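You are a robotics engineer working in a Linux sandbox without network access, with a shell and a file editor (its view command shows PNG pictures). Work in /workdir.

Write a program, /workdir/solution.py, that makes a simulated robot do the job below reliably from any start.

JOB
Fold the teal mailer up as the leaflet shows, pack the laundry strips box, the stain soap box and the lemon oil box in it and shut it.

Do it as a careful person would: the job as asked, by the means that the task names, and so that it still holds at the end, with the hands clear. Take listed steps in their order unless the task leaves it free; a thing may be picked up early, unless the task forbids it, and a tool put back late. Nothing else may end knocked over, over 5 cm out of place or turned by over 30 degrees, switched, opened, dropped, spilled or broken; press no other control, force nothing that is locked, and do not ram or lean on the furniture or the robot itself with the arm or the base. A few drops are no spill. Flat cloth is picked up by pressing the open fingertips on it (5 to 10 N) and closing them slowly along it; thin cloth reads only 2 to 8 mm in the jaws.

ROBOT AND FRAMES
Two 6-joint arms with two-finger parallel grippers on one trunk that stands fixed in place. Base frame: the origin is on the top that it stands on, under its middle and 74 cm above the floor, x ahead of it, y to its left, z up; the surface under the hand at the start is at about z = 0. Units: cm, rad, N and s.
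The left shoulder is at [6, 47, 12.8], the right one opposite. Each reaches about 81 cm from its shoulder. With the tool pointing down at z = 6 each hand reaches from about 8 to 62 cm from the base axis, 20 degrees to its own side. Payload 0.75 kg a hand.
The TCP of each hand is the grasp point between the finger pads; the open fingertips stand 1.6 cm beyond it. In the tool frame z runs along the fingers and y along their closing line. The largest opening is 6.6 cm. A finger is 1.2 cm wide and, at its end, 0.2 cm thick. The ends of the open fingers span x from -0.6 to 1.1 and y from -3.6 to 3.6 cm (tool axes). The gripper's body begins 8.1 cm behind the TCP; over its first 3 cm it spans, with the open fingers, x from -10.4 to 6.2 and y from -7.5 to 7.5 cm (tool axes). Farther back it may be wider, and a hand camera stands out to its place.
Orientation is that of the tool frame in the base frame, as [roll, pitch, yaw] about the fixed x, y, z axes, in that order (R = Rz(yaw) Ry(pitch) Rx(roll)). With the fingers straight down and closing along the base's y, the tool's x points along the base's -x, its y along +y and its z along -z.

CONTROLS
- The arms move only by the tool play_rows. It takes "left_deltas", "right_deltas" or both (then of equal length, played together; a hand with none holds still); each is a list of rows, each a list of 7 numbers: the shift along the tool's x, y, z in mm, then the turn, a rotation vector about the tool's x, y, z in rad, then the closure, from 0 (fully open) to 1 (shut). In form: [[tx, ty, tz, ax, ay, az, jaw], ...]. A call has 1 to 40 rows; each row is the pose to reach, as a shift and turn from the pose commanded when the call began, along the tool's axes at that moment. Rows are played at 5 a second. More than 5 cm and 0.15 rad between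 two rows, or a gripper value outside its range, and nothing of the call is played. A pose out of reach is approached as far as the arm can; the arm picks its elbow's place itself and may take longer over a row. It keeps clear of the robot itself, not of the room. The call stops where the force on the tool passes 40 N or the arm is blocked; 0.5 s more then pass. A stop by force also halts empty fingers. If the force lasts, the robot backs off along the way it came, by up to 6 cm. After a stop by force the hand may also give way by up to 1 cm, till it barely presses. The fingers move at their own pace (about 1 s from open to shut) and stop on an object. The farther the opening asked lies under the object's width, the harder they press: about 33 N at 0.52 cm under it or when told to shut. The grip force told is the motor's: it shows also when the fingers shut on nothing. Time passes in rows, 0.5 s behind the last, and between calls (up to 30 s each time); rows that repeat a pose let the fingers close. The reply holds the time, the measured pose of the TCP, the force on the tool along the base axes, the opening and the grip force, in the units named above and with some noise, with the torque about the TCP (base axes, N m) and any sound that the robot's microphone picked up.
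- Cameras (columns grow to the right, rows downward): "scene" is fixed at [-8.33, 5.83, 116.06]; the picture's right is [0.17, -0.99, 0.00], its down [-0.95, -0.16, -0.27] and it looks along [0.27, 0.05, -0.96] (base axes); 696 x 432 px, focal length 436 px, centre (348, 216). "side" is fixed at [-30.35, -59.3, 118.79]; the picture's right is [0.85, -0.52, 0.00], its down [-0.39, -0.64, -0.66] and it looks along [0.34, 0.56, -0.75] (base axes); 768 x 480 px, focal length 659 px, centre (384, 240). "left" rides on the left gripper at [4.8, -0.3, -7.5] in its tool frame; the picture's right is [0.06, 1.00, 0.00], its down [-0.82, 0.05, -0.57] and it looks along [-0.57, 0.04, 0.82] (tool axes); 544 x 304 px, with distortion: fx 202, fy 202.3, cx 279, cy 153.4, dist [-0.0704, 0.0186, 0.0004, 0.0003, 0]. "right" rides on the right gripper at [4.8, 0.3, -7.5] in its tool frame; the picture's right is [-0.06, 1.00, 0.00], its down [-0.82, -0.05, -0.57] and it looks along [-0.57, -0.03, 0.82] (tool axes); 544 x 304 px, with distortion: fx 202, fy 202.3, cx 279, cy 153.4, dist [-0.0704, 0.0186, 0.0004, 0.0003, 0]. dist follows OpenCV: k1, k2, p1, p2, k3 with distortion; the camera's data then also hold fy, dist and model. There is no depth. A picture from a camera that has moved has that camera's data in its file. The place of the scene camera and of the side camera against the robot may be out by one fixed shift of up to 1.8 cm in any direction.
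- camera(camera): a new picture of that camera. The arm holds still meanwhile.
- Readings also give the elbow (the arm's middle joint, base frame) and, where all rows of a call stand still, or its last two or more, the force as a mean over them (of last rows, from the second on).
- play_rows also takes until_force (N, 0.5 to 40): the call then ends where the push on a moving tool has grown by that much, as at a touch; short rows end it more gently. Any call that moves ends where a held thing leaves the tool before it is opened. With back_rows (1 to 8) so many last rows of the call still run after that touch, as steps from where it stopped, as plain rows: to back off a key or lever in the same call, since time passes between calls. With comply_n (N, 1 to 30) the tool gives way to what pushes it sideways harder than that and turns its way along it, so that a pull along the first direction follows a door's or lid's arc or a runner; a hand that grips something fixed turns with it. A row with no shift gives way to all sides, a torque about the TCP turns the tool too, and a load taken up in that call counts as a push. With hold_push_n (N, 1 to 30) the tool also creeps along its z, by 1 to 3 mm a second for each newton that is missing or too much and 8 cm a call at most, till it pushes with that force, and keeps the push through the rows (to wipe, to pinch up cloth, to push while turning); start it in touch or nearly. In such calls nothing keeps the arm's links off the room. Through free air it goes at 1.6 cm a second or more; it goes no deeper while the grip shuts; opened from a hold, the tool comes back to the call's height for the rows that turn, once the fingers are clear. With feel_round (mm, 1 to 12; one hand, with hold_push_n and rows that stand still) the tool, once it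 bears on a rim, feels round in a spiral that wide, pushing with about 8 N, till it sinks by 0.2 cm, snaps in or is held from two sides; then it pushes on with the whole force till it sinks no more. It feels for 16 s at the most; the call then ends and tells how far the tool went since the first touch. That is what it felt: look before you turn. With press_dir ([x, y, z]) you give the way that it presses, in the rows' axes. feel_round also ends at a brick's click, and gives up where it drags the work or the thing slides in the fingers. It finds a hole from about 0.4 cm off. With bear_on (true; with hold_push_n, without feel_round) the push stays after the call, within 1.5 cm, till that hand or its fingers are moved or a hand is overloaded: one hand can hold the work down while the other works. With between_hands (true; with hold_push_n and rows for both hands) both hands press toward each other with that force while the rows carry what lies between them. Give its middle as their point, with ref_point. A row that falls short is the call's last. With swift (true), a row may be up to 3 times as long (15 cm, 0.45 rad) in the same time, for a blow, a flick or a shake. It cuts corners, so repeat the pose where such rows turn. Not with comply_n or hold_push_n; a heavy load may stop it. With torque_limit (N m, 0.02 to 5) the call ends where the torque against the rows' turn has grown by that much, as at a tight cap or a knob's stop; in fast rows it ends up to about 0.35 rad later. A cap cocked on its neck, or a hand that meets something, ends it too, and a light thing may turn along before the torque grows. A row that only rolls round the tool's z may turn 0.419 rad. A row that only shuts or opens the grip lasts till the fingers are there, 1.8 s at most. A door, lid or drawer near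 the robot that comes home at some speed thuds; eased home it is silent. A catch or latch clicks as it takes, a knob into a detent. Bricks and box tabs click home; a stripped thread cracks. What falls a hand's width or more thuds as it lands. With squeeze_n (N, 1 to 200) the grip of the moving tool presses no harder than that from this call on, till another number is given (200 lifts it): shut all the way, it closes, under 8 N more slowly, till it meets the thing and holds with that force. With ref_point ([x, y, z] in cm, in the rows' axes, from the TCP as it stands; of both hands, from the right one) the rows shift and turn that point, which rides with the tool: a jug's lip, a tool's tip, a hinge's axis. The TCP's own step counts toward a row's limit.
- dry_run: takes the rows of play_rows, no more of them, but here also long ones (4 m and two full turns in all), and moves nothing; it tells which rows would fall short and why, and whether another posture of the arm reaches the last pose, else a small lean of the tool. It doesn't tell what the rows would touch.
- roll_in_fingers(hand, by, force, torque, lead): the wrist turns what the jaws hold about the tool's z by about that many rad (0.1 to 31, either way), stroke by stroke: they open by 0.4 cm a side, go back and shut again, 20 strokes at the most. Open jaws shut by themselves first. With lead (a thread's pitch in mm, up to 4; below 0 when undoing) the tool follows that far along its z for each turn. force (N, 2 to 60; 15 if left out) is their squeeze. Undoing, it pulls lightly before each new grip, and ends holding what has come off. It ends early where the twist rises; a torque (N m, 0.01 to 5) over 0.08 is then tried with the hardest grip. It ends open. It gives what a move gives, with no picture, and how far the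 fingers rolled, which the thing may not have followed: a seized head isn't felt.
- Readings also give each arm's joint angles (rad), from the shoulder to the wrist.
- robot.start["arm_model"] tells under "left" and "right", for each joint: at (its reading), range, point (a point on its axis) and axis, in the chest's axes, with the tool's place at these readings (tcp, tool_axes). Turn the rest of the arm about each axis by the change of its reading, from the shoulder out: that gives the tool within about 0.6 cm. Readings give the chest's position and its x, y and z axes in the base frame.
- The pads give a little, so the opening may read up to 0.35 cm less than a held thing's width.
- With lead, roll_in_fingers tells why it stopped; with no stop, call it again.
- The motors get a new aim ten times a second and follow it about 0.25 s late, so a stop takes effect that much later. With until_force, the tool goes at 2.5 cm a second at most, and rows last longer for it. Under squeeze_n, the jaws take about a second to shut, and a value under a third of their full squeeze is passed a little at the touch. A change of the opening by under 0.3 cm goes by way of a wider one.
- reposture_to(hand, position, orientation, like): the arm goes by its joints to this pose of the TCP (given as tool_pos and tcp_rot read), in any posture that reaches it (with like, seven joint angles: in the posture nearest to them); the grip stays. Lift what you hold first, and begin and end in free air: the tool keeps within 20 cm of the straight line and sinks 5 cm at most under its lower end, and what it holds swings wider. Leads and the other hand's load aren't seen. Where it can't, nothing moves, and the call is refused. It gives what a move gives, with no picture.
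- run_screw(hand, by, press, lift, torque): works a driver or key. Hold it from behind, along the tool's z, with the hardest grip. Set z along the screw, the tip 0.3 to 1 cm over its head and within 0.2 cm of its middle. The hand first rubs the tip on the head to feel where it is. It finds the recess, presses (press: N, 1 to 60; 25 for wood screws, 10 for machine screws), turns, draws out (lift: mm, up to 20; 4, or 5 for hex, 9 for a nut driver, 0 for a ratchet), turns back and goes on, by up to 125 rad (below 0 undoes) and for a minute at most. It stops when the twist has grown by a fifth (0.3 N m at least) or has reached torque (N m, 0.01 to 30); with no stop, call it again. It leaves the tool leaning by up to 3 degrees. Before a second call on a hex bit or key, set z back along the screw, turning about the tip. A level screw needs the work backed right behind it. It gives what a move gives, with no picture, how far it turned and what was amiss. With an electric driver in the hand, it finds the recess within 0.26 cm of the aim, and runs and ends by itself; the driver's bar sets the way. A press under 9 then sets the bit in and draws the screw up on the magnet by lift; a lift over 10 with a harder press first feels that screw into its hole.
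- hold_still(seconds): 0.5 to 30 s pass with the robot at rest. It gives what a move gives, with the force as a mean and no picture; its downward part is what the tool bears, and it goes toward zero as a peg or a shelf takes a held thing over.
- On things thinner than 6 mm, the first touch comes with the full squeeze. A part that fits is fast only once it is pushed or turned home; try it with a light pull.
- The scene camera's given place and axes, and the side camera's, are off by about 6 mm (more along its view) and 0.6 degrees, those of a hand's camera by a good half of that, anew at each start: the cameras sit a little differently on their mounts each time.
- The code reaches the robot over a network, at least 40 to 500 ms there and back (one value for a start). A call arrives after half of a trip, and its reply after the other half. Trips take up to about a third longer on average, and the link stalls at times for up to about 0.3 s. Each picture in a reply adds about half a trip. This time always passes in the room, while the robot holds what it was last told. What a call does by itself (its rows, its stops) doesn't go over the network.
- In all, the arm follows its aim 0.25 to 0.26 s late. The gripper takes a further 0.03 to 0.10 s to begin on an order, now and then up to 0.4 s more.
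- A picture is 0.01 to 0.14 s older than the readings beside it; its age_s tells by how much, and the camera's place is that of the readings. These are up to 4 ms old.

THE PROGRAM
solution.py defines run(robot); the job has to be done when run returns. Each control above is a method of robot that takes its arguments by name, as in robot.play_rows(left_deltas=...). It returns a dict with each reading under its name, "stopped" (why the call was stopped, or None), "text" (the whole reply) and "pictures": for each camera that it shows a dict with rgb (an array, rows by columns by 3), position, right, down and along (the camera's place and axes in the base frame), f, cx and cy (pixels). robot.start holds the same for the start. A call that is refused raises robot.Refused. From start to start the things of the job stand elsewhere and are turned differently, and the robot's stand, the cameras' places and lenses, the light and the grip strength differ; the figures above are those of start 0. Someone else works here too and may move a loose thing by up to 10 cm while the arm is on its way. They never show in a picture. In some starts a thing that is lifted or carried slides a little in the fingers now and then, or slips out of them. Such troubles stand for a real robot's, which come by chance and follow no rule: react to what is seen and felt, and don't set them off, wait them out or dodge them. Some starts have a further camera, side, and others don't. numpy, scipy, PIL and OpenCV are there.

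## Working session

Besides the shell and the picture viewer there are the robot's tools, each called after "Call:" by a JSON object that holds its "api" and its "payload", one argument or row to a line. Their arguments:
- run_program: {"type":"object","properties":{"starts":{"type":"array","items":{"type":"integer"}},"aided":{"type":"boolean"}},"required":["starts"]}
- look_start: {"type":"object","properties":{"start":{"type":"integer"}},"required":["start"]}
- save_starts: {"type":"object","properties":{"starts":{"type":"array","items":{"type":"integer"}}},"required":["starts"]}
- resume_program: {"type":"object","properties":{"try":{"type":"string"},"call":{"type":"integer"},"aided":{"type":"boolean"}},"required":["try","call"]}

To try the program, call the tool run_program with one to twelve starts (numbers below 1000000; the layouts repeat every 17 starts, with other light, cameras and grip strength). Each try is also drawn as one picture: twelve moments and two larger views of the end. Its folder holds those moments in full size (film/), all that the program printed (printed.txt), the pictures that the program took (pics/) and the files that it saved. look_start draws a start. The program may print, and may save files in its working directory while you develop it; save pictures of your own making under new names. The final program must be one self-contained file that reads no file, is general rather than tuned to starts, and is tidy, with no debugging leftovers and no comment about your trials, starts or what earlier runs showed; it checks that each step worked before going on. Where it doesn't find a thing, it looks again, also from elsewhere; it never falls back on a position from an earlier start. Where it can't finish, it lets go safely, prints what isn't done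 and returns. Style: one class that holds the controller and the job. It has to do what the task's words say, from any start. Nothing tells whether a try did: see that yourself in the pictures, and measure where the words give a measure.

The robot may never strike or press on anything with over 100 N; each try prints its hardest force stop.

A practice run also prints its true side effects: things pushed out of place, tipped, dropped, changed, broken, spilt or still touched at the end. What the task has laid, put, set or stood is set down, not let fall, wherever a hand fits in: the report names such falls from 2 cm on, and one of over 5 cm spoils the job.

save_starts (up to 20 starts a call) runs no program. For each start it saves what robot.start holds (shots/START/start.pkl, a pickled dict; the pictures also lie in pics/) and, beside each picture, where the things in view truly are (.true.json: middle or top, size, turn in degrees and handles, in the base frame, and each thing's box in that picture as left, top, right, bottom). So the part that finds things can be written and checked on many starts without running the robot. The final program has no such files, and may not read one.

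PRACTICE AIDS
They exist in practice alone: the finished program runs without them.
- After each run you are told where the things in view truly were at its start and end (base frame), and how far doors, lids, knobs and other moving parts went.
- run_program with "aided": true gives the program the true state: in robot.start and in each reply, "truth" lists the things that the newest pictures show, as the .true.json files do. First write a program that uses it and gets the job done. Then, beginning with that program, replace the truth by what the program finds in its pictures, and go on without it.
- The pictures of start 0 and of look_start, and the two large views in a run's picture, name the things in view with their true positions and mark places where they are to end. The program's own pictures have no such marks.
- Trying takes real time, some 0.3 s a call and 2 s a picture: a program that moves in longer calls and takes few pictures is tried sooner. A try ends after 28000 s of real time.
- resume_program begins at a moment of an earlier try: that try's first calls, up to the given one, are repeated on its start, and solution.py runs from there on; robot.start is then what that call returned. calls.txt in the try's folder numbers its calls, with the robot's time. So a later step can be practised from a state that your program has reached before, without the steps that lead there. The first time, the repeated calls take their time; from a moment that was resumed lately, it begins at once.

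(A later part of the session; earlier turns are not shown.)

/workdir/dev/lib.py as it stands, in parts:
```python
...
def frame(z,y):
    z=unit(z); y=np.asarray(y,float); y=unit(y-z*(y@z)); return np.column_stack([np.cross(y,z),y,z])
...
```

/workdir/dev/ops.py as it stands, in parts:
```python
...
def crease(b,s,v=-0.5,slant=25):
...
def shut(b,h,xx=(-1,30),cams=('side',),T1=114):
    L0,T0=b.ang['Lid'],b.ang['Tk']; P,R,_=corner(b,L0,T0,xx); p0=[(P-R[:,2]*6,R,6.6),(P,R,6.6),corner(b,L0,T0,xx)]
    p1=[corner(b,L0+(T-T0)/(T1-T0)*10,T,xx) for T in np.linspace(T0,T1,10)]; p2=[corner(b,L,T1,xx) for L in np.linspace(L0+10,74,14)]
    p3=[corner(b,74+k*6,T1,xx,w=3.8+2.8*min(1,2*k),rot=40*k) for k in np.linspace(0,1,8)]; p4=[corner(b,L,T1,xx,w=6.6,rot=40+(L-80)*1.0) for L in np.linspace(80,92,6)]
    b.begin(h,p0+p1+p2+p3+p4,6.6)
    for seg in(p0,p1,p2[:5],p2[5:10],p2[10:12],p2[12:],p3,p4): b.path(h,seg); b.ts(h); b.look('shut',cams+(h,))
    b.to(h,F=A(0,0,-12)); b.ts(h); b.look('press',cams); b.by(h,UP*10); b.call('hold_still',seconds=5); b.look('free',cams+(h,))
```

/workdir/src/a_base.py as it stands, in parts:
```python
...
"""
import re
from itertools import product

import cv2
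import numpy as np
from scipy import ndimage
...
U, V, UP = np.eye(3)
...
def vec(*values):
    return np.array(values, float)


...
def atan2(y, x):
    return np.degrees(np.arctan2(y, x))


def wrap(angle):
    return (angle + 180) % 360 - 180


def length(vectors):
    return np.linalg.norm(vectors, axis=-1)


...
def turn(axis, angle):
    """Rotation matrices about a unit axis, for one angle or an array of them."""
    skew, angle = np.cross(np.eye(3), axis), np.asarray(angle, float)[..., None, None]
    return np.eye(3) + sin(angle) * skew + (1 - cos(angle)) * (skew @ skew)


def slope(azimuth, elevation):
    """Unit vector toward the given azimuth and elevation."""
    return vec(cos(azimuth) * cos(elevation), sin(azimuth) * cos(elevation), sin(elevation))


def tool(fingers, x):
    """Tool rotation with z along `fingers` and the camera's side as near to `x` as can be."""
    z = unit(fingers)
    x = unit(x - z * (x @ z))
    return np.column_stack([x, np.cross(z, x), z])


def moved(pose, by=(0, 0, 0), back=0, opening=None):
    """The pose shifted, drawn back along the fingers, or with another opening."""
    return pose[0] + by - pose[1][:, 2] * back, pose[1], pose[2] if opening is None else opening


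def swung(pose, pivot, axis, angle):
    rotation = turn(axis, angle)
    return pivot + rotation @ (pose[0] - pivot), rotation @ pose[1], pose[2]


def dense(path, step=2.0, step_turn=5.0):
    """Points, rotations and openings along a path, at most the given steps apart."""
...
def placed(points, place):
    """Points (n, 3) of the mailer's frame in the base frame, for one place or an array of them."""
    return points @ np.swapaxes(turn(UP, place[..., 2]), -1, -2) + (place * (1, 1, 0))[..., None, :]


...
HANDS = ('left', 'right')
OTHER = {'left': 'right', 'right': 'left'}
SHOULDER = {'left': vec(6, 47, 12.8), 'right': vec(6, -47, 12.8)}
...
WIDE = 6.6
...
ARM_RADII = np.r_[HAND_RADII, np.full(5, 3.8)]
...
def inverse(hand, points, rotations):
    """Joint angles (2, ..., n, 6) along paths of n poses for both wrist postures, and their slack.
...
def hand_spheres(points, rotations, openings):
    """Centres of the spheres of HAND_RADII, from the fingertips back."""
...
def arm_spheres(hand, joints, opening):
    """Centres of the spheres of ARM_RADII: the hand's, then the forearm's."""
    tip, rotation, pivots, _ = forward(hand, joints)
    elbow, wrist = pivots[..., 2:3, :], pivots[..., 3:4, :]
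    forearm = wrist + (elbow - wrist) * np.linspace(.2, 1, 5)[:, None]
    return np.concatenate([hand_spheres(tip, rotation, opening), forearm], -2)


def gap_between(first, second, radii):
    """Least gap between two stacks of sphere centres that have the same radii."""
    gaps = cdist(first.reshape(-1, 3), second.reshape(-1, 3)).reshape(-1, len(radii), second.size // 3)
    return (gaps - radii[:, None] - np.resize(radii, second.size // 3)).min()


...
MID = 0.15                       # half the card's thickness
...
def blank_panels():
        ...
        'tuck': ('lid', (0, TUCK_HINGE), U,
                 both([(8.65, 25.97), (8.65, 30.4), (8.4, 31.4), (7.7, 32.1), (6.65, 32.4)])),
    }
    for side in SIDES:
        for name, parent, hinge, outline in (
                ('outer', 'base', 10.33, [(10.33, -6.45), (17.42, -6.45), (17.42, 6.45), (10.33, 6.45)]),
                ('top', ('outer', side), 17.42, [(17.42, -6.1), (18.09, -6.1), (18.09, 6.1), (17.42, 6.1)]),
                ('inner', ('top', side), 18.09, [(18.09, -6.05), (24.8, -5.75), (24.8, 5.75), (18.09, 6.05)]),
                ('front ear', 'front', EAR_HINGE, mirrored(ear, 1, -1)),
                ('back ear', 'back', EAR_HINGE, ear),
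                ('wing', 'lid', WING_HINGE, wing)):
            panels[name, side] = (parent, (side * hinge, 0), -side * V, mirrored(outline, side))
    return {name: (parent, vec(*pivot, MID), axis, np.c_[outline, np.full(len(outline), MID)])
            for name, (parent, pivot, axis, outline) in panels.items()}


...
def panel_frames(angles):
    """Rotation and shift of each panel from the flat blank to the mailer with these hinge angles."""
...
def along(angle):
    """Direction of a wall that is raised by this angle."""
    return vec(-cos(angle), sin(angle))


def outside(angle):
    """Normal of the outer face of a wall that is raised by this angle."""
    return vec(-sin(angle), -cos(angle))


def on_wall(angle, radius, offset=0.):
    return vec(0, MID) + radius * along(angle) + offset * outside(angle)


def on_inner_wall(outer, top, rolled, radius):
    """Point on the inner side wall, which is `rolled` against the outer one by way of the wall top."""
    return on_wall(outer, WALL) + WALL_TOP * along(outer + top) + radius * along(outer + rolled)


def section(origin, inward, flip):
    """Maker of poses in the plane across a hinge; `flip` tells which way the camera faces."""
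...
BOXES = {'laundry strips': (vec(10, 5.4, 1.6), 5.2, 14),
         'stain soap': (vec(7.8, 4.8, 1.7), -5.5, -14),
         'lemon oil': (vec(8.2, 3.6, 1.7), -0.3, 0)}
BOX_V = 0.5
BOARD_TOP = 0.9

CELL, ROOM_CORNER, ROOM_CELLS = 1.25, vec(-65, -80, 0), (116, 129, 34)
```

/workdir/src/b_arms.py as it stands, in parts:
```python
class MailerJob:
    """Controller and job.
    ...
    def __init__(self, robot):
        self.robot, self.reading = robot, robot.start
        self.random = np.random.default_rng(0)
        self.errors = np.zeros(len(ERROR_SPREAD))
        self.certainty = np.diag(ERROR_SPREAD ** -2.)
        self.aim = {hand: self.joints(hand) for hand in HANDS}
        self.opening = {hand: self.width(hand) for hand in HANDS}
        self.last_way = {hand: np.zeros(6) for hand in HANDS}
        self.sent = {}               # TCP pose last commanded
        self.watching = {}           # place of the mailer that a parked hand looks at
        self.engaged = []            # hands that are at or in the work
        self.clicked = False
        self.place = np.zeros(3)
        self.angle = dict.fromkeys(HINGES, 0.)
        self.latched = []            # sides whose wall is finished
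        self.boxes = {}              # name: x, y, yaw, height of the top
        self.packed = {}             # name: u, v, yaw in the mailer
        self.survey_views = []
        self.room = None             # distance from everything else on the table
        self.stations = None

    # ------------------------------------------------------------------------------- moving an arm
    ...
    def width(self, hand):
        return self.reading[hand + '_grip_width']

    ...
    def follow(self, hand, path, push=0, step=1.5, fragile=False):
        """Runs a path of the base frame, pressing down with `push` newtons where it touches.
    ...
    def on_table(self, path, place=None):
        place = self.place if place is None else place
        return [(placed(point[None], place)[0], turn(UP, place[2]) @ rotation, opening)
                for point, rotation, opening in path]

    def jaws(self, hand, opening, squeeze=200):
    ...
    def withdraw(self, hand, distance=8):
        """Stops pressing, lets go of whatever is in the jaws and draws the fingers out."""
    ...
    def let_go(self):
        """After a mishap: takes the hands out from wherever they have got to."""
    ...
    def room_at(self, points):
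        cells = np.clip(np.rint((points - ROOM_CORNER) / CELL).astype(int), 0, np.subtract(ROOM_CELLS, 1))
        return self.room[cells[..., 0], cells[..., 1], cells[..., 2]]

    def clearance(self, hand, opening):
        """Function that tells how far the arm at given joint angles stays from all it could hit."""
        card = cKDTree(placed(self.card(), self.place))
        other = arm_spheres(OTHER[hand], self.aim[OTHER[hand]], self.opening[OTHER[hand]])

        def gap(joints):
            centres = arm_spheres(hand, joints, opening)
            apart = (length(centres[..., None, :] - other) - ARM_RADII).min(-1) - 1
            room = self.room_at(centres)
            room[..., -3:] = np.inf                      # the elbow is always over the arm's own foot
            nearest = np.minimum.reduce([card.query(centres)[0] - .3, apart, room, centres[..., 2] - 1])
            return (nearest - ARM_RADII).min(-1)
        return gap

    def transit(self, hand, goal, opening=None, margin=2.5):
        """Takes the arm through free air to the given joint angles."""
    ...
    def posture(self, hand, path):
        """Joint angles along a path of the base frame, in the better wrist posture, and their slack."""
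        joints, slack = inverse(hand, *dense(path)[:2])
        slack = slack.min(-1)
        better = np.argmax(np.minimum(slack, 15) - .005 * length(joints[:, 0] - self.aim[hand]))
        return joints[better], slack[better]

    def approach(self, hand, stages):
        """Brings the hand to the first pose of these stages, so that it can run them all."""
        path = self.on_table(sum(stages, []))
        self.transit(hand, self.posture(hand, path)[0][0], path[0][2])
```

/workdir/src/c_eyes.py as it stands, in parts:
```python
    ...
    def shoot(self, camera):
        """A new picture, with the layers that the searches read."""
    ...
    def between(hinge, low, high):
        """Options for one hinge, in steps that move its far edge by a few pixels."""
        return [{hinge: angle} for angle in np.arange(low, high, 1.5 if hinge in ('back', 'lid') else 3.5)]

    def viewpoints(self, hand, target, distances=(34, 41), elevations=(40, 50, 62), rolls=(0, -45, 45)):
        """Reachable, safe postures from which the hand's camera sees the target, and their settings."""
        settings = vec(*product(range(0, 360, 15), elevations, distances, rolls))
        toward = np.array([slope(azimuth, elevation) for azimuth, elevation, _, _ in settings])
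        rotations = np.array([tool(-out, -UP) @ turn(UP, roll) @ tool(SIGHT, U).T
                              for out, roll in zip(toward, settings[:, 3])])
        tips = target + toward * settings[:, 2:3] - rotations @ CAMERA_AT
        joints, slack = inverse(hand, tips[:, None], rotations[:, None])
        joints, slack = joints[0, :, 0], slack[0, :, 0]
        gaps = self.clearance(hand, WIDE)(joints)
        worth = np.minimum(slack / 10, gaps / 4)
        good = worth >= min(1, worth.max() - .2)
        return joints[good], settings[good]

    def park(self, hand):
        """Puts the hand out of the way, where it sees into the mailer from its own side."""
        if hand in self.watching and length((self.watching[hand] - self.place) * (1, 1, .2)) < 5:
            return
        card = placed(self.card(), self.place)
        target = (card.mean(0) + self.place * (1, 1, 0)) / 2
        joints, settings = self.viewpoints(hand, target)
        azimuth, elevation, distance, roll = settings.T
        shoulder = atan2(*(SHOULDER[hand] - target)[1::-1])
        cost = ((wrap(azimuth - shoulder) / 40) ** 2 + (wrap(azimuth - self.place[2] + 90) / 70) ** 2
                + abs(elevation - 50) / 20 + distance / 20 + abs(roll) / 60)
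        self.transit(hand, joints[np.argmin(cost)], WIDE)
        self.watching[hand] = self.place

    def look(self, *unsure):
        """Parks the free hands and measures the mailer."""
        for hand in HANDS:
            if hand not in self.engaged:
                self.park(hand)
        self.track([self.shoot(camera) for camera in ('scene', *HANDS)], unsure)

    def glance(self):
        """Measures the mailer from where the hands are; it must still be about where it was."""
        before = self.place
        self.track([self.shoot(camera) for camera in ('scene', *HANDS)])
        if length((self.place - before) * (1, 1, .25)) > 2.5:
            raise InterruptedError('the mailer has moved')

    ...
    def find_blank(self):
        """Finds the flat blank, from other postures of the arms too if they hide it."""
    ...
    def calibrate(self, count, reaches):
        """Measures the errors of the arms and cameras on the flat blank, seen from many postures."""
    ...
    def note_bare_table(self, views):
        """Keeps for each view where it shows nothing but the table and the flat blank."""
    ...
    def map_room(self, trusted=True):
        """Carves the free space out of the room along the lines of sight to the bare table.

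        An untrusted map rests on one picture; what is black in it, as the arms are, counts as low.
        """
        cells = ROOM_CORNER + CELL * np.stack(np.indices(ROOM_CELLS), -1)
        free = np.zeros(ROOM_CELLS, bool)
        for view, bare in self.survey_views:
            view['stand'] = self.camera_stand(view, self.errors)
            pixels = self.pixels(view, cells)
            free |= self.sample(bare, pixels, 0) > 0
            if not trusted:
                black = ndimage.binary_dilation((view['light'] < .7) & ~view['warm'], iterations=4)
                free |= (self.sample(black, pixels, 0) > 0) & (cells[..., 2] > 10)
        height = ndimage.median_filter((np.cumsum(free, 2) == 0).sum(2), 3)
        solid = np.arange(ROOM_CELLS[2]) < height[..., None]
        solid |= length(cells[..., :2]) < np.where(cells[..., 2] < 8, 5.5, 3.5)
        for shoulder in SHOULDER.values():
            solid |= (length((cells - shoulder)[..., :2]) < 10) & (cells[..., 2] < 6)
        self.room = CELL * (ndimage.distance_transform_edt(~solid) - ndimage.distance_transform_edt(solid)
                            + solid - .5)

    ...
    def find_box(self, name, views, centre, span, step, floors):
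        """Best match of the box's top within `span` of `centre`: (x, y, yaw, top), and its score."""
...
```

```bash
cd /workdir; cat > src/d_plan.py <<'EOF'

    # --------------------------------------------------------- choosing where and how to do a step

    def way(self, side, stages, card, dislike=0., first=8):
        """One way to do a step with the hand on that side, rated by its gap from `card` and the table.

        Its first stage is the pose at which the hand waits. Spheres before `first` may touch the card.
        """
        poses = dense(sum(stages, []), 3, 12)
        spheres = hand_spheres(*poses)
        gaps = np.minimum(card.query(spheres)[0], spheres[..., 2] + .6) - HAND_RADII
        return Way(self.hand_at[side], stages, poses, spheres, .7 + gaps[:, first:].min() / 2, dislike)

    def reach(self, way, places):
        """How comfortably a way can be run with the mailer at each of these places: 1 is ample."""
        points, rotations, _ = way.poses
        slack = inverse(way.hand, placed(points, places), turn(UP, places[:, 2])[:, None] @ rotations)[1]
        comfort = np.minimum(slack.min(-1).max(0) / 12, way.margin)
        good = comfort > -.5
        room = self.room_at(placed(way.spheres.reshape(-1, 3), places[good]))
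        comfort[good] = np.minimum(comfort[good], .3 + (room - np.resize(HAND_RADII, room.shape[1])).min(-1) / 4)
        return comfort

    def swept(self, way, place):
        """Centres of the arm's spheres all along a way."""
        path = self.on_table(sum(way.stages, []), place)
        return arm_spheres(way.hand, self.posture(way.hand, path)[0], dense(path)[2])[::2]

    def plan(self, works, holds, shape):
        """The best place for the mailer (None for where it is), working way and holding way."""
        places = np.r_[[self.place], self.stations]
        free = self.room_at(placed(shape[self.random.permutation(len(shape))[:400]], places)).min(-1)
        keep = np.r_[True, free[1:] > min(0, free.max() - 2)]
        places, free = places[keep], free[keep]
        travel = length(wrap(places - self.place) * (1, 1, .2))
        cost = np.where(travel > 0, .35 + .006 * travel, 0)
        comfort = np.minimum([self.reach(way, places) for way in works], np.minimum(1, .5 + free / 5))[:, None]
        cost = cost + vec(*(way.dislike for way in works))[:, None, None]
        if holds:
            apart = [[gap_between(work.spheres, hold.spheres, HAND_RADII) / 2 if work.hand != hold.hand else -9
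                      for hold in holds] for work in works]
            comfort = np.minimum(np.minimum(comfort, [self.reach(way, places) for way in holds]),
                                 np.array(apart)[..., None])
            cost = cost + vec(*(way.dislike for way in holds))[:, None]
        best, card = (-np.inf,), cKDTree(shape)
        for rank in np.argsort((cost - comfort).ravel())[:200]:
            work, hold, place = choice = np.unravel_index(rank, comfort.shape)
            if comfort[choice] - cost[choice] < best[0] + .03:
                break
            ways = [works[work]] + holds[hold:hold + 1]
            arms = [self.swept(way, places[place]) for way in ways]
            forearms = (np.concatenate(arms)[:, -5:] - places[place] * (1, 1, 0)) @ turn(UP, places[place, 2])
            exact = min(comfort[choice], (card.query(forearms)[0].min() - ARM_RADII[-1]) / 2,
                        gap_between(*arms, ARM_RADII) / 2 if holds else 1)
            best = max(best, (exact - cost[choice], exact, place, ways), key=lambda option: option[0])
        _, exact, place, ways = best
        if exact < -.3:
            raise RuntimeError('the hands have no room for it')
        return places[place] if place else None, ways

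    def arrange(self, make):
        """Slides the mailer to where a step can be done. `make` gives the ways and the card's shape."""
        for _ in range(6):
            station, ways = self.plan(*make())
            if station is None:
                return ways
            self.slide(station)
        raise InterruptedError('the mailer does not stay where it is put')

    def set_up(self, make, push=8):
        """Readies the mailer and both hands for a step and takes hold; gives the ways that were chosen."""
        work, *holds = ways = self.arrange(make)
        for way, idle in zip(ways, (OTHER[work.hand], work.hand)):
            self.park(idle, self.swept(way, self.place))
        for way in ways[::-1]:
            self.approach(way.hand, self.on_table(sum(way.stages, [])))
        self.glance()
        for hold in holds:
            self.take_hold(hold, push)
        self.engaged.append(work.hand)
        return ways

    def take_hold(self, way, push):
        """Runs the second stage, pinches if the third is a pinch, and runs the third bearing down."""
        _, reach, bear = way.stages[:3]
        self.engaged.append(way.hand)
        self.work(way.hand, reach, step=2)
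        if bear[0][2] < reach[-1][2]:
            self.pinch(way.hand)
        self.work(way.hand, bear, push=push, step=.5)

    def pinch(self, hand):
        self.jaws(hand, 0)
        if self.width(hand) < .08:
            raise InterruptedError('the fingers closed on nothing')

    # -------------------------------------------------------------------- ways to hold the mailer

    def presses(self, spots, card, opening=0., leans=(0, 15, 30, 45)):
        """Ways to press on flat card with the fingertips; `spots` holds (side, u, v)."""
        ways = []
        for (side, u, v), lean, roll in product(spots, leans, range(0, 360, 45)):
            for azimuth in (-50, 0, 50) if lean and not opening else (0,):
                if opening:
                    rotation = turn(UP, roll) @ turn(V, lean) @ tool(-UP, U)
                else:
                    rotation = tool(-slope(90 - side * (90 + azimuth), 90 - lean), slope(roll, 0))
                touch = vec(u, v, 2 * MID + .6 * sin(lean) * bool(opening)), rotation, opening
                ways.append(self.way(side, [[moved(touch, UP, back=10)], [moved(touch, UP)], [touch]], card,
                                     abs(lean) / 400, 2))
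        return sorted(ways, key=lambda way: way.dislike - min(way.margin, 1))[:120]

    def pinches(self, side, pose, card, onward=(), dislike=0.):
        """The way to pinch card at this pose and go on from there."""
        return self.way(side, [[moved(pose, back=8, opening=3.5)], [moved(pose, opening=3.5)], [pose, *onward]],
                        card, dislike, 4)

    def front_holds(self, sides, across, lowered=np.inf):
        """Ways to pinch the standing front wall, and to lean it out to `lowered`."""
        now, ways = self.angle['front'], []
        card = cKDTree(self.card(without=['front', *product(['front ear'], SIDES)]))
        for side, flip, slant in product(sides, SIDES, (20, 0, 35)):
            pose = section(vec(side * across, -HALF_V, 0), V, flip)
            grip, *onward = (pose(on_wall(angle, 4.3), angle, slant=side * slant)
                             for angle in (now, min(now, lowered)))
            ways.append(self.pinches(side, grip, card, onward, abs(slant - 20) / 400))
        return ways

    def wall_holds(self, sides):
        """Ways to pinch a finished side wall from above."""
        ways = []
        for side, flip, (v, slant) in product(sides, SIDES, ((-1.3, 25), (.5, 45), (-2, 10))):
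            card = cKDTree(self.card(without=product(('outer', 'top', 'inner', 'front ear', 'back ear'), [side])))
            pose = section(vec(side * 9.95, v, 0), -side * U, flip)
            ways.append(self.pinches(side, pose(vec(0, 4.2), 90, slant=-side * slant), card))
        return ways

    def ear_holds(self, side):
        """Ways to pinch a back ear and stand the back wall upright with it."""
        card, ways = cKDTree(self.card(without=[('back ear', side)])), []
        for lean, flip in product((45, 30), SIDES):
            flat = (vec(side * 10.1, HALF_V + 4.2, MID + 3.4), tool(-slope(90, lean), -flip * UP), 0.)
            grip, *onward = (swung(flat, PANELS['back'][1], U, angle)
                             for angle in np.linspace(self.angle['back'], 91, 6))
            ways.append(self.pinches(side, grip, card, onward, (45 - lean) / 150 + (flip < 0) / 10))
        return ways

    # ------------------------------------------------------------------------- sliding the mailer

    def route(self, goal):
        """Places from the present one to the goal, along which the card keeps off everything else."""
        card = self.card()
        card = card[self.random.permutation(len(card))[:500]]
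        goal = self.place + wrap(goal - self.place)

        def rated(*vias):
            stops = [self.place, *vias, goal]
            places = np.concatenate([np.linspace(a, b, int(length((b - a) * (1, 1, .35)) / 1.5) + 2)[1:]
                                     for a, b in zip(stops, stops[1:])])
            points = placed(card, places)
            by_robot = (length(points[..., None, :2] - FEET[:, :2]) < FEET[:, 2] + 4).any(-1)
            crowding = np.maximum(2 - self.room_at(points), 0) ** 2 * np.where(by_robot, .01, 1)
            return crowding.sum() + len(places) + 3 * len(vias), places

        best = rated()
        for spread in np.linspace(.3, 1.5, 60):
            via = self.place + (goal - self.place) * self.random.uniform(.2, .8, 3)
            best = min(best, rated(via + spread * self.random.normal(0, (5, 5, 15))), key=lambda option: option[0])
        return np.r_[[self.place], best[1]]

    def slide(self, goal):
        """Slides the mailer toward the goal, as far as one hold of it allows, and looks where it is."""
        route, push = self.route(goal), 0
        if self.latched:
            ways = self.wall_holds(self.latched)
        elif self.angle['front'] > 45:
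            ways = self.front_holds(SIDES, 0) + self.front_holds(SIDES, 5)
        else:
            card = self.card()
            spots = [(side, u, v) for side in SIDES for u, v in ((0, 2), (0, 15), (6 * side, 2), (-6 * side, 2))]
            ways, push = self.presses(spots, cKDTree(card[card[:, 2] < -1]), WIDE, (0, 20)), 12

        def rated(way):
            ends = [self.on_table([way.stages[0][0], way.stages[2][0]], place) for place in route]
            points, rotations = (np.array([[pose[part] for pose in end] for end in ends]) for part in (0, 1))
            slack = inverse(way.hand, points.swapaxes(0, 1), rotations.swapaxes(0, 1))[1].min(1)
            comfort = np.minimum(np.minimum.accumulate(slack, -1).max(0) / 12, self.reach(way, route))
            comfort = np.minimum.accumulate(np.minimum(comfort, 1))
            worth = np.where(comfort > .1, np.linspace(0, 2, len(route)), -9) + comfort - way.dislike
            return worth.max(), np.argmax(worth), way

        _, last, way = max(map(rated, ways), key=lambda option: option[0])
        if not last:
            raise RuntimeError('neither hand can slide the mailer')
        path = self.on_table(sum(way.stages, []))
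        path += [self.on_table(way.stages[2][-1:], place)[0] for place in route[1:last + 1]]
        joints = self.posture(way.hand, path)[0]
        self.park(OTHER[way.hand], arm_spheres(way.hand, joints[::2], WIDE))
        self.approach(way.hand, path)
        self.glance()
        self.take_hold(way, push)
        errors = np.linspace(self.place - route[0], np.zeros(3), last + 1)
        self.place = route[last]
        self.follow(way.hand, [self.on_table(way.stages[2][-1:], place)[0] for place in route[:last + 1] + errors],
                    push)
        self.withdraw(way.hand)
        self.look()
EOF
cat > src/e_fold.py <<'EOF'

    # -------------------------------------------------------------------------------- the folding

    def pursue(self, step, done, *unsure, tries=5):
        """Repeats a step until the pictures show that it has taken."""
        for attempt in range(tries):
            try:
                step(attempt)
                self.let_go()
                self.look(*unsure)
            except InterruptedError as snag:
                print(f'Starting the step afresh: {snag}')
                self.let_go()
                self.look_again(*unsure)
            if done():
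                return
        raise RuntimeError(f'it did not take in {tries} tries')

    def survey(self):
        """Finds the blank, learns the robot's errors and the free room, and pulls the blank into the open."""
        view = self.find_blank()
        self.fit([view])
        self.note_bare_table([view])
        self.map_room(trusted=False)
        self.calibrate(3, (2.5, 1.8, 1.2, .7, .5))
        self.map_room()
        ahead = 1 if sin(self.place[2]) < 0 else -1
        self.hand_at = dict(zip(SIDES, ('right', 'left')[::ahead]))
        self.stations = vec(*product(6 + ahead * np.arange(10, 42, 2.5), np.arange(-35, 36, 2.5),
                                     -90 * ahead + np.arange(-45, 46, 15)))
        self.pursue(lambda _: self.arrange(self.prising), lambda: self.plan(*self.prising())[0] is None)
        self.calibrate(4, (1.5, 1, .7, .5))
        self.map_room()
        self.look()

    def prising(self, lean=2.6):
        """Ways to pinch the flat front wall between its edge and its face and to tip it up."""
        card, ways = self.card(), []
        tree = cKDTree(card)
        for side, u, flip in product(SIDES, (3, -3), SIDES):
            pose = section(vec(u, -HALF_V, 0), V, flip)
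            down = pose(vec(-3.9, 2 * MID), 90 - lean, WIDE)
            arc = [pose(on_wall(angle, 3.5, -MID), 90 - lean + angle, 5.3) for angle in np.linspace(0, 55, 19)]
            ways.append(self.way(side, [[moved(down, 9 * UP)], [moved(down, .8 * UP)], [down], arc], tree))
        return ways, [], card

    def prise_front(self):
        """The flat blank offers no grip until its front wall stands off the table."""
        def step(attempt):
            (hand, (_, near, down, arc), *_), = self.set_up(lambda: self.prising((2.6, 3.4, 1.9, 4.2, 1.2)[attempt % 5]))
            self.work(hand, near, step=2)
            self.work(hand, down, push=12, step=.3)
            self.work(hand, arc[:1] * 3, push=12)
            if self.reading[hand + '_gripper_force'] > 2:
                self.work(hand, arc, push=12)
                self.work(hand, [moved(pose, .1 * UP) for pose in arc[:9:-1]])
                self.angle['front'] = 20.
            self.jaws(hand, WIDE)
            self.follow(hand, [moved(self.pose(hand), 4 * UP, back=3)])

        self.pursue(step, lambda: self.angle['front'] > 11, self.between('front', 0, 50), tries=10)

    def swinging(self, top):
        """Ways to swing the base up over the held lid by its front wall, which creases the back wall."""
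        front, hinge = self.angle['front'], PANELS['back'][1]
        entry = max(front, 46)
        swings = np.linspace(0, top, 24)
        bends = np.interp(swings, (0, 66, 99, 119, 140), (entry, 25, 4, -5, -12))
        flat = self.card({'back': 0})
        clouds = [flat]
        for swing, bend in zip(swings[::2], bends[::2]):
            moving = self.card({'front': bend}, ['back', 'lid', 'tuck', *product(('wing', 'back ear'), SIDES)])
            clouds.append(hinge + (moving - hinge) @ turn(U, swing))
        shape, ways = np.concatenate(clouds), []
        for side, u, flip, slant in product(SIDES, (2.5, -2.5), SIDES, (0, 15)):
            pose = section(vec(u, -HALF_V, 0), V, flip)

            def at(point, elevation, opening=0.):
                return pose(point, elevation, opening, slant=side * slant)

            edge = on_wall(front, FRONT_WALL) - .4 * outside(entry)
            depth = min(2.8, (edge[1] - 1.55) / sin(entry))
            ways.append(self.way(side, [
                [at(edge + 6 * along(entry) + (0, 2), entry, 3.2)],
                [at(edge + 1.5 * along(entry), entry, 3.2), at(edge - depth * along(entry), entry, 3.2),
                 at(on_wall(entry, 4.1), entry, 1)],
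                [swung(at(on_wall(bend, 4.1), bend), hinge, U, -swing) for swing, bend in zip(swings, bends)],
                [at(on_wall(angle, 4.1), angle) for angle in np.linspace(entry, 128, 18)]], cKDTree(flat)))
        holds = self.presses([(side, 5 * side, 22.5) for side in SIDES], cKDTree(shape[shape[:, 2] > 1.2]))
        return ways, holds, shape

    def raise_back(self):
        def step(attempt):
            if self.angle['back'] > 12:
                raise RuntimeError('the back wall stands half way')
            (hand, (_, scoop, swing, fold), *_), hold = self.set_up(lambda: self.swinging(138), 12)
            self.work(hand, scoop)
            self.pinch(hand)
            self.work(hand, swing + swing[:11:-1])
            self.withdraw(hold.hand, 16)
            self.angle['back'] = 58.
            self.work(hand, swing[12::-1] + fold + fold[:4:-1])
            self.angle['front'] = 63.

        self.pursue(step, lambda: self.angle['back'] > 35, self.between('back', 0, 75), self.between('front', 0, 90))

    def flattening(self, top):
        """Ways to push the front wall far inward with shut fingers, while the other hand holds the base."""
        first, card, ways = self.angle['front'] - 22, self.card(), []
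        tree = cKDTree(self.card(without=['front', *product(['front ear'], SIDES)]))
        for side, flip, slant in product(SIDES, SIDES, (20, 10)):
            pose = section(vec(0, -HALF_V, 0), V, flip)
            arc = [pose(on_wall(angle, 4.8, .3), np.clip(angle - 30, 48, 85), slant=side * slant)
                   for angle in np.linspace(first, top, 22)]
            ways.append(self.way(side, [[moved(arc[0], (0, -3, 7))], [moved(arc[0], -2 * V)], arc], tree,
                                 (20 - slant) / 200))
        shape = np.concatenate([card] + [self.card({'front': angle}) for angle in (90, 120, 150)])
        return ways, self.presses([(side, 7 * side, 2.5) for side in SIDES], cKDTree(shape[shape[:, 2] > 1.2])), card

    def raise_front(self):
        """Card springs back, so the wall is folded far over until it rests upright."""
        def step(attempt):
            (hand, (_, near, arc), *_), _ = self.set_up(lambda: self.flattening(157 + 3 * attempt), 16)
            self.work(hand, near + arc)
            self.work(hand, arc[:3:-1] + [moved(arc[4], (0, -2, 2))])
            self.angle['front'] = 85.

        self.pursue(step, lambda: self.angle['front'] > 79, self.between('front', 40, 105),
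                    *(self.between(('front ear', side), -55, 15) for side in SIDES), tries=4)

    def sweeping(self, end, side, top):
        """Ways to sweep a corner ear round its crease with shut fingers."""
        sign, wall = (1, self.angle['back']) if end == 'back' else (-1, min(self.angle['front'], 78))
        up, inward = vec(0, sign * cos(wall), sin(wall)), vec(0, -sign * sin(wall), cos(wall))
        centre = vec(side * EAR_HINGE, sign * HALF_V, MID) + 3.2 * up
        card, ways = cKDTree(self.card(without=[(end + ' ear', side)])), []
        for flip in SIDES:
            arc = []
            for angle in np.linspace(-25 if end == 'back' else -65, top, 20):
                if end == 'back':
                    fingers = -slope(90 - side * (90 + np.interp(angle, (45, top), (-5, 65))),
                                     np.interp(angle, (10, 65, top), (38, 60, 52)))
                    camera = -UP
                else:
                    fingers = vec(-.2 * side, np.interp(angle, (60, top), (.35, 0)), -1)
                    camera = vec(.3 * side, 1, 0)
                arc.append((centre + 4.2 * (side * cos(angle) * U + sin(angle) * inward),
                            tool(fingers, flip * camera), 0.))
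            away = [*arc[:-7:-1], moved(arc[-6], 3 * side * U), moved(arc[-6], (6 * side, 0, 3))]
            ways.append(self.way(side, [[moved(arc[0], 3 * UP, back=7)], [moved(arc[0], back=4)] + arc + away],
                                 card, (flip < 0) / 10))
        holds = self.wall_holds([-side]) if -side in self.latched else self.front_holds([-side], 7, wall if sign < 0 else 99)
        return ways, holds, self.card()

    def fold_ear(self, end, side):
        ear = end + ' ear', side

        def step(attempt):
            work, _ = self.set_up(lambda: self.sweeping(end, side, 153 + 4 * attempt))
            self.work(work.hand, work.stages[1], step=1.2)
            self.angle[ear] = 83.

        self.pursue(step, lambda: self.angle[ear] > 68, self.between(ear, -55, 110), tries=4)

    def rolling(self, side):
        """Ways to raise a side wall and to roll its inner wall over the ears, down to the slots."""
        pose, ways = section(vec(side * HALF_U, -1.3, 0), -side * U, side), []
        rise, roll = [], []
        for outer in np.linspace(24, 88, 16):
            rolled = np.interp(outer, (15, 40), (0, 10))
            steep = max(outer + rolled, 64)
            point = (on_inner_wall(outer, rolled / 2, rolled, INNER_WALL) + .25 * outside(steep)
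                     - np.interp(outer, (15, 45, 88), (2.6, 2.8, 4.2)) * along(steep))
            rise.append(pose(point, 40, np.interp(outer, (45, 88), (0, 5.5)), -1))
        for rolled in np.linspace(12, 180, 29):
            point = on_inner_wall(90, np.interp(rolled, (12, 110, 150, 165, 180), (6, 104, 100, 85, 65)), rolled,
                                  np.interp(rolled, (30, 100, 125, 150), (2.5, 3.8, 3.8, 5.7)))
            point = point + .17 * outside(90 + rolled)
            across = point - (-.2, min(5.9, point[1]))
            elevation = max(40, atan2(*across))
            roll.append(pose(point, elevation, max(length(across), 5.5 * (rolled <= 50)), -1,
                             -side * np.interp(elevation, (40, 65), (0, 25))))
        walls = list(product(('outer', 'top', 'inner'), [side]))
        card = cKDTree(self.card({'back': 91}, walls))
        ways = [self.way(side, [[moved(rise[0], (4 * side, 0, 5))], [moved(rise[0], 3.5 * side * U), rise[0]],
                                rise + roll], card)]
        holds = self.wall_holds([-side]) if -side in self.latched else self.ear_holds(-side)
        return ways, holds, np.r_[self.card(), self.card({'back': 91})]

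    def fold_side(self, side):
        """Tilts the mailer to get a finger under the side, rolls it in and presses its tabs home."""
        walls = list(product(('outer', 'top', 'inner'), [side]))
        finished = dict(zip(walls, (90., 82., 98.)))

        def step(_):
            for end in ('back', 'front'):
                if self.angle[end + ' ear', side] < 62:
                    self.fold_ear(end, side)
            (hand, (_, under, roll), *_), hold = self.set_up(lambda: self.rolling(side), 6)
            self.angle['back'] = max(self.angle['back'], 90)
            self.glance()
            held = self.pose(hold.hand)
            pivot, axis = placed(vec(-side * 10.4, 0, 0)[None], self.place)[0], turn(UP, self.place[2]) @ V
            self.follow(hold.hand, [swung(held, pivot, axis, -side * tilt) for tilt in range(2, 13, 2)], 6)
            self.work(hand, under)
            self.follow(hold.hand, [swung(held, pivot, axis, -side * tilt) for tilt in range(10, -1, -2)], 6)
            self.clicked = False
            self.work(hand, roll)
            self.jaws(hand, 0, squeeze=8)
            for depth in (.6, 1.):
                if not self.clicked:
                    self.work(hand, [moved(roll[-1], -depth * UP, opening=0.)], push=12, step=.2)
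            self.jaws(hand, 3)
            self.angle.update(finished)

        loose = [dict(zip(walls, angles)) for angles in product(range(0, 91, 6), (5, 40, 80), (0, 20, 40, 60))]
        self.pursue(step, lambda: self.clicked and self.angle[walls[0]] > 80, [finished] + loose,
                    self.between('back', 45, 96), tries=3)
        self.latched.append(side)
        self.angle.update({(end, side): 90. for end in ('front ear', 'back ear')})

    def on_lid(self, angle, pose):
        """A pose on the lid of the flat blank, carried along to where the lid is at this angle."""
        rotation, shift = (part[NAMES.index('lid')] for part in panel_frames({**self.angle, 'lid': angle}))
        return rotation @ pose[0] + shift, rotation @ pose[1], pose[2]

    def twisting(self, top):
        """Ways to pinch the tuck flap from the side and to twist it over its crease."""
        card, ways, hinge = cKDTree(self.card(without=['tuck'])), [], PANELS['tuck'][1]
        for side, flip in product(SIDES, SIDES):
            flat = hinge + (5.8 * side, 3.3, 0), tool(vec(-side * cos(40), -sin(40), 0), flip * V), 0.
            grip, *arc = (self.on_lid(self.angle['lid'], swung(flat, hinge, U, angle))
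                          for angle in np.linspace(self.angle['tuck'], top, 19))
            ways.append(self.pinches(side, grip, card, arc, (flip < 0) / 10))
        return ways, self.wall_holds(SIDES), self.card()

    def crease_tuck(self):
        def step(attempt):
            work, _ = self.set_up(lambda: self.twisting(136 + 4 * attempt))
            _, near, arc = work.stages
            self.work(work.hand, near, step=2)
            self.pinch(work.hand)
            self.work(work.hand, arc, push=4)
            self.work(work.hand, arc[:9:-1])
            self.angle['tuck'] = 68.

        self.pursue(step, lambda: self.angle['tuck'] > 58, self.between('tuck', -10, 95), self.between('lid', -9, 15),
                    tries=4)

    def clamping(self, side):
        """Ways to fold a wing flat against the lid, with one finger behind the lid."""
        pose, arc = section(vec(side * WING_HINGE, LID_HINGE + 6, 0), -side * U, side), []
        for angle in np.linspace(-20, 180, 26):
            point = on_wall(angle, np.interp(angle, (0, 45, 90, 150), (3.4, 4.4, 4.6, 4.2)), .17)
            elevation = np.interp(angle, (10, 80), (-40, 0))
            opening = max(np.interp(angle, (20, 90, 110), (0, 5.6, 0)), (point[1] + .02) / cos(elevation))
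            arc.append(self.on_lid(self.angle['lid'] + np.interp(angle, (0, 25, 70, 120), (0, 6, 5, 0)),
                                   pose(point, elevation, opening, -1, 20 * side)))
        card = self.card(without=[('wing', side)])
        way = self.way(side, [[moved(arc[0], back=7)], arc], cKDTree(card))
        return [way], self.wall_holds([-side]), self.card()

    def crease_wing(self, side):
        def step(_):
            work, _ = self.set_up(lambda: self.clamping(side), 10)
            self.work(work.hand, work.stages[1])
            self.jaws(work.hand, 0)
            self.jaws(work.hand, WIDE)
            self.angle['wing', side] = 95.

        self.pursue(step, lambda: self.angle['wing', side] > 82, self.between(('wing', side), -10, 115),
                    self.between('lid', -9, 15), self.between('tuck', 35, 85), tries=4)

    def closing(self):
        """Ways to straddle the edge between lid and tuck flap, to bend the flap in and to bring the lid down."""
        lid, tuck, card, ways = self.angle['lid'], self.angle['tuck'], self.card(), []
        tree = cKDTree(self.card(without=['lid', 'tuck', *product(['wing'], SIDES)]))
        for side, flip, slant in product(SIDES, SIDES, (20, 8)):
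            pose = section(vec(0, TUCK_HINGE, 0), -V, flip)

            def at(lid, tuck, opening=None, tip=0):
                across = vec(3.2, -.02) - on_wall(tuck, 3.2, .17)
                return self.on_lid(lid, pose(vec(3.2, -.02), atan2(*-across) - tip, opening or length(across), 1,
                                             -side * slant))

            wide = moved(at(lid, tuck), opening=WIDE)
            ways.append(self.way(side, [
                [moved(wide, back=8)],
                [wide] + [at(lid + 10 * share, tuck + (114 - tuck) * share) for share in np.linspace(0, 1, 10)],
                [at(angle, 114) for angle in np.linspace(lid + 10, 74, 14)],
                [at(74 + 6 * share, 114, 3.8 + 2.8 * min(1, 2 * share), 40 * share) for share in np.linspace(0, 1, 8)]
                + [at(angle, 114, WIDE, angle - 40) for angle in np.linspace(80, 92, 6)]], tree,
                (20 - slant) / 100 + (flip != side) / 10))
        return ways, [], card

    def shut_lid(self):
        def step(_):
            (hand, (_, bend, lower, press), *_), = self.set_up(self.closing)
            self.work(hand, bend + lower + press)
            self.work(hand, press[-1:], push=12)
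            self.follow(hand, [moved(self.pose(hand), 5 * UP)])
            self.angle.update({'lid': 90., 'tuck': 90.})

        self.pursue(step, lambda: self.angle['lid'] > 85, self.between('lid', -9, 93), self.between('tuck', 35, 95),
                    tries=4)
EOF
```

```text
(no output)
```

```bash
cd /workdir; cat > src/f_pack.py <<'EOF'

    # -------------------------------------------------------------------------------- the packing

    def spot(self, name, views):
        """Finds a box near where it was last seen, else anywhere; tells whether it was found."""
        searches = [(self.boxes[name], 13)] if name in self.boxes else []
        for centre, span in searches + [(vec(10, 0), 45)]:
            box, score = max((self.find_box(name, [view], centre, span, .4, [BOARD_TOP]) for view in views),
                             key=lambda option: option[1])
            if score > .5:
                self.boxes[name] = box
                return True
        return False

    def seek(self, name):
        """Looks for a box with all cameras, from new places too while it doesn't show."""
        for attempt in range(6):
            if attempt:
                target = np.r_[self.boxes.get(name, self.place)[:2], 0]
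                hand = HANDS[(int(target[1] < 0) + attempt // 4) % 2]
                joints, _ = self.viewpoints(hand, target, (30, 40), (55, 75))
                self.transit(hand, self.random.choice(joints), WIDE)
            if self.spot(name, [self.shoot(camera) for camera in ('scene', *HANDS)]):
                return self.boxes[name]
        raise RuntimeError('the box was not found')

    @staticmethod
    def box_grip(name, x, y, yaw, floor, slant):
        """Pose that holds a box across its width, with the camera toward `yaw`."""
        size = BOXES[name][0]
        return (vec(x, y, floor + (.5 if BOXES[name][2] else .8)),
                tool(slope(yaw, slant - 90), slope(yaw, 0)), size[1])

    def pick_path(self, hand, name, box, slant):
        """Hovering and gripping pose over a box, for the easier of the two ways round, and the slack."""
        options = []
        for yaw in (box[2], box[2] + 180):
            grip = self.box_grip(name, *box[:2], yaw, box[3] - BOXES[name][0][2], slant)
            path = [moved(grip, rise * UP, opening=min(WIDE, grip[2] + 2.2)) for rise in (10, 0)]
            options.append((path, self.posture(hand, path)[1]))
        return max(options, key=lambda option: option[1])

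    def berth(self, name, u, slant):
        """Path down into the mailer; the outer boxes lean so that the hand keeps off the side walls."""
        size, _, lean = BOXES[name]
        level = self.box_grip(name, u, BOX_V, 90, 2 * MID + .05, slant)
        down = swung(level, vec(u - np.sign(lean) * size[1] / 2, 0, 2 * MID), V, -lean)
        return [[moved(level, (-u / 3, -2, 10.5))], [moved(down, (0, -.8, 8)), moved(down, 2.5 * UP)], [down]]

    def placing(self, name):
        card, ways = self.card(), []
        for side, slant in product(SIDES, (15, 28)):
            way = self.way(side, self.berth(name, BOXES[name][1], slant), cKDTree(card))
            slack = self.pick_path(way.hand, name, self.boxes[name], slant)[1]
            ways.append(way._replace(margin=min(way.margin, slack / 12)))
        return ways, [], card

    def in_mailer(self, box):
        """A box's u, v and its turn from the mailer's v axis."""
        u, v, _ = (np.r_[box[:2], 0] - self.place * (1, 1, 0)) @ turn(UP, self.place[2])
        return vec(u, v, (box[2] - self.place[2]) % 180 - 90)

    def pack(self, name):
        size, u, _ = BOXES[name]

        def step(_):
            self.seek(name)
            way, = self.arrange(lambda: self.placing(name))
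            hand, slant = way.hand, 90 + np.degrees(np.arcsin(way.stages[0][0][1][2, 2]))
            self.park(OTHER[hand], self.swept(way, self.place))
            for _ in range(3):
                path = self.pick_path(hand, name, self.boxes[name], slant)[0]
                self.approach(hand, path)
                view, guess = self.shoot(hand), self.boxes[name]
                box, score = self.find_box(name, [view], guess, 3, .12, (0, BOARD_TOP))
                if score > .5:
                    self.boxes[name] = box
                    break
                self.seek(name)
            else:
                raise InterruptedError('the box does not show under the hand')
            hover, grip = min((self.pick_path(hand, name, box, slant)[0] for _ in SIDES),
                              key=lambda option: abs(option[0][1] - path[0][1]).sum())
            self.engaged.append(hand)
            self.follow(hand, [moved(grip, 4 * UP)], step=2)
            self.follow(hand, [grip], step=.8)
            self.jaws(hand, 0, squeeze=20)
            if abs(self.width(hand) - size[1] + .15) > .4:
                raise InterruptedError('the box is not square in the fingers')
            self.follow(hand, [moved(hover, opening=0.)], fragile=True)
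            self.carry(hand, name, slant)

        self.pursue(step, lambda: name in self.packed)

    def carry(self, hand, name, slant):
        size, u, lean = BOXES[name]
        if not lean:
            edges = [self.packed[other][0] - np.sign(BOXES[other][1]) * BOXES[other][0][1] / 2
                     for other in self.packed]
            u = np.mean(edges)
        (over,), near, down = ([moved(pose, opening=0.) for pose in stage] for stage in self.berth(name, u, slant))
        self.approach(hand, self.on_table([over] + near + down))
        self.glance()
        self.work(hand, near, fragile=True)
        self.work(hand, down, step=.5, fragile=True)
        self.jaws(hand, size[1] + (.8 if lean else .4))
        self.work(hand, [moved(pose, opening=self.opening[hand]) for pose in near[::-1]] + [moved(over, opening=WIDE)])
        self.engaged.remove(hand)
        self.glance()
        box, score = self.find_box(name, [self.shoot(hand)], placed(vec(u, BOX_V, 0)[None], self.place)[0], 3, .12,
                                   [2 * MID])
        if score > .4:
            self.packed[name] = self.in_mailer(box)

    # ------------------------------------------------------------------------------ the whole job

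    def steps(self):
        names = {1: 'right', -1: 'left'}
        return [('find the blank and pull it into the open', self.survey),
                ('lift the front wall off the table', self.prise_front),
                ('raise the back wall', self.raise_back),
                ('raise the front wall', self.raise_front),
                *((f'fold in the {names[side]} {end} ear', partial(self.fold_ear, end, side))
                  for side in SIDES for end in ('back', 'front')),
                *((f'fold the {names[side]} side wall', partial(self.fold_side, side)) for side in SIDES),
                *((f'pack the {name} box', partial(self.pack, name)) for name in BOXES),
                ('fold the tuck flap', self.crease_tuck),
                *((f'fold the {names[side]} wing', partial(self.crease_wing, side)) for side in SIDES),
                ('shut the lid', self.shut_lid)]

    def run(self):
        steps = self.steps()
        for number, (_, step) in enumerate(steps):
            try:
                step()
            except (RuntimeError, InterruptedError, self.robot.Refused) as failure:
                self.let_go()
                print(f'Stopped, since {failure}. Not done:', '; '.join(what for what, _ in steps[number:]))
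                return
        print('The mailer is folded, packed and shut.')


def run(robot):
    MailerJob(robot).run()
EOF
python3 - <<'EOF'
import re
p='/workdir/src/a_base.py'; s=open(p).read()
s=s.replace("import re\nfrom itertools import product\n","import re\nfrom collections import namedtuple\nfrom functools import partial\nfrom itertools import product\n")
s=s.replace("CELL, ROOM_CORNER, ROOM_CELLS = 1.25, vec(-65, -80, 0), (116, 129, 34)\n","""CELL, ROOM_CORNER, ROOM_CELLS = 1.25, vec(-65, -80, 0), (116, 129, 34)
FEET = vec((0, 0, 5.5), (6, 47, 10), (6, -47, 10))      # x, y and radius of what the robot stands on

# One way for a hand to do its part of a step, in the mailer's frame.
Way = namedtuple('Way', 'hand stages poses spheres margin dislike')
""")
open(p,'w').write(s)
p='/workdir/src/b_arms.py'; s=open(p).read()
s=s.replace("        self.stations = None\n","        self.stations = None         # places of the mailer to choose from\n        self.hand_at = None          # the hand on each side of the mailer\n")
s=s.replace('''    def approach(self, hand, stages):
        """Brings the hand to the first pose of these stages, so that it can run them all."""
        path = self.on_table(sum(stages, []))
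''','''    def approach(self, hand, path):
        """Brings the hand to the first pose of a path, in a posture from which it can run it all."""
''')
s=s.replace('''    def clearance(self, hand, opening):
        """Function that tells how far the arm at given joint angles stays from all it could hit."""
        card = cKDTree(placed(self.card(), self.place))
        other = arm_spheres(OTHER[hand], self.aim[OTHER[hand]], self.opening[OTHER[hand]])

        def gap(joints):
            centres = arm_spheres(hand, joints, opening)
            apart = (length(centres[..., None, :] - other) - ARM_RADII).min(-1) - 1
''','''    def clearance(self, hand, opening, coming=()):
        """Function that tells how far the arm at given joint angles stays from all it could hit.

        `coming` holds the other arm's spheres at poses that it is about to take.
        """
        card = cKDTree(placed(self.card(), self.place))
        other = np.concatenate([arm_spheres(OTHER[hand], self.aim[OTHER[hand]], self.opening[OTHER[hand]]),
                                *coming[::len(coming) // 8 + 1]])

        def gap(joints):
            centres = arm_spheres(hand, joints, opening)
            apart = (cdist(centres.reshape(-1, 3), other) - np.resize(ARM_RADII, len(other))).min(-1)
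            apart = apart.reshape(centres.shape[:-1]) - 1
''')
open(p,'w').write(s)
p='/workdir/src/c_eyes.py'; s=open(p).read()
s=s.replace("def viewpoints(self, hand, target, distances=(34, 41), elevations=(40, 50, 62), rolls=(0, -45, 45)):","def viewpoints(self, hand, target, distances=(34, 41), elevations=(40, 50, 62), rolls=(0, -45, 45), coming=()):")
s=s.replace("gaps = self.clearance(hand, WIDE)(joints)","gaps = self.clearance(hand, WIDE, coming)(joints)")
s=s.replace('''    def park(self, hand):
        """Puts the hand out of the way, where it sees into the mailer from its own side."""
        if hand in self.watching and length((self.watching[hand] - self.place) * (1, 1, .2)) < 5:
            return
''','''    def park(self, hand, coming=()):
        """Puts the hand out of the way, where it sees into the mailer from its own side."""
        if (hand in self.watching and length((self.watching[hand] - self.place) * (1, 1, .2)) < 5
                and self.clearance(hand, WIDE, coming)(self.aim[hand]) > 2):
            return
''')
s=s.replace("joints, settings = self.viewpoints(hand, target)\n","joints, settings = self.viewpoints(hand, target, coming=coming)\n")
s=s.replace('''    def glance(self):''','''    def look_again(self, *unsure):
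        """Looks after a mishap, from other places too if the mailer doesn't show."""
        for _ in range(3):
            try:
                return self.look(*unsure)
            except InterruptedError as snag:
                print(f'Looking again: {snag}')
                hand = self.random.choice(HANDS)
                self.transit(hand, self.random.choice(self.viewpoints(hand, self.place * (1, 1, 0), (45,))[0]))
        raise RuntimeError('the mailer is lost from sight')

    def glance(self):''')
s=s.replace('''        solid |= length(cells[..., :2]) < np.where(cells[..., 2] < 8, 5.5, 3.5)
        for shoulder in SHOULDER.values():
            solid |= (length((cells - shoulder)[..., :2]) < 10) & (cells[..., 2] < 6)
''','''        solid |= length(cells[..., :2]) < 3.5
        for x, y, radius in FEET:
            solid |= (length(cells[..., :2] - (x, y)) < radius) & (cells[..., 2] < 7)
''')
open(p,'w').write(s)
EOF
cat > build.sh <<'EOF'
#!/bin/bash
cd /workdir; cat src/[a-f]_*.py > dev/job.py; python3 -m py_compile dev/job.py
EOF
chmod +x build.sh; ./build.sh; wc dev/job.py
python3 - <<'EOF'
import pickle,json
s=pickle.load(open('/workdir/shots/2/start.pkl','rb')); print(s.keys()); print({k:(v if k!='rgb' else v.shape) for k,v in s['pictures']['left'].items()})
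t=json.load(open('/workdir/shots/2/pics/000_scene.true.json'))['things']
for x in t:
    if 'mailer ' not in x['name'] or 'front wall' in x['name']: print(x)
EOF
```

```text
 1589  9843 84347 dev/job.py
dict_keys(['stopped', 'text', 'time_s', 'left_tool_pos', 'left_tcp_rot', 'left_force', 'left_wrist_torque', 'left_grip_width', 'left_gripper_force', 'left_joint angles', 'left_elbow', 'right_tool_pos', 'right_tcp_rot', 'right_force', 'right_wrist_torque', 'right_grip_width', 'right_gripper_force', 'right_joint angles', 'right_elbow', 'chest position', 'chest axes', 'pictures', 'arm_model'])
{'position': array([29.45,  8.33, 31.23]), 'right': array([-0.0522,  0.9985,  0.0142]), 'down': array([0.8224, 0.0348, 0.5679]), 'along': array([ 0.5665,  0.0414, -0.823 ]), 'f': 202.0, 'cx': 279.0, 'cy': 153.4, 'fy': 202.3, 'dist': array([-0.0704,  0.0186,  0.0004,  0.0003,  0.    ]), 'model': 'radial', 'age_s': 0.044, 'rgb': (304, 544, 3)}
{'name': 'teal mailer', 'centre': [10.8, 20.3, 0.2], 'size': [20.6, 12.8, 0.3], 'yaw': -111.0, 'tilt': 0, 'foot_top_z': [0.0, 0.3], 'box': [309, 222, 409, 297]}
{'name': 'laundry strips box', 'centre': [27.7, -22.1, 1.7], 'size': [10.0, 5.4, 1.6], 'yaw': -76.0, 'tilt': 0, 'foot_top_z': [0.9, 2.5], 'box': [502, 150, 552, 186]}
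{'name': 'stain soap box', 'centre': [18.9, -24.3, 1.8], 'size': [7.8, 4.8, 1.7], 'yaw': -76.0, 'tilt': 0, 'foot_top_z': [0.9, 2.6], 'box': [523, 186, 564, 218]}
{'name': 'lemon oil box', 'centre': [10.7, -26.4, 1.8], 'size': [8.2, 3.6, 1.7], 'yaw': -76.0, 'tilt': 0, 'foot_top_z': [0.9, 2.6], 'box': [540, 221, 581, 249]}
{'name': 'small black board', 'centre': [19.2, -24.3, 0.5], 'size': [14.0, 26.0, 0.9], 'yaw': -76.0, 'tilt': 0, 'foot_top_z': [0.0, 0.9], 'box': [491, 144, 593, 264]}
```

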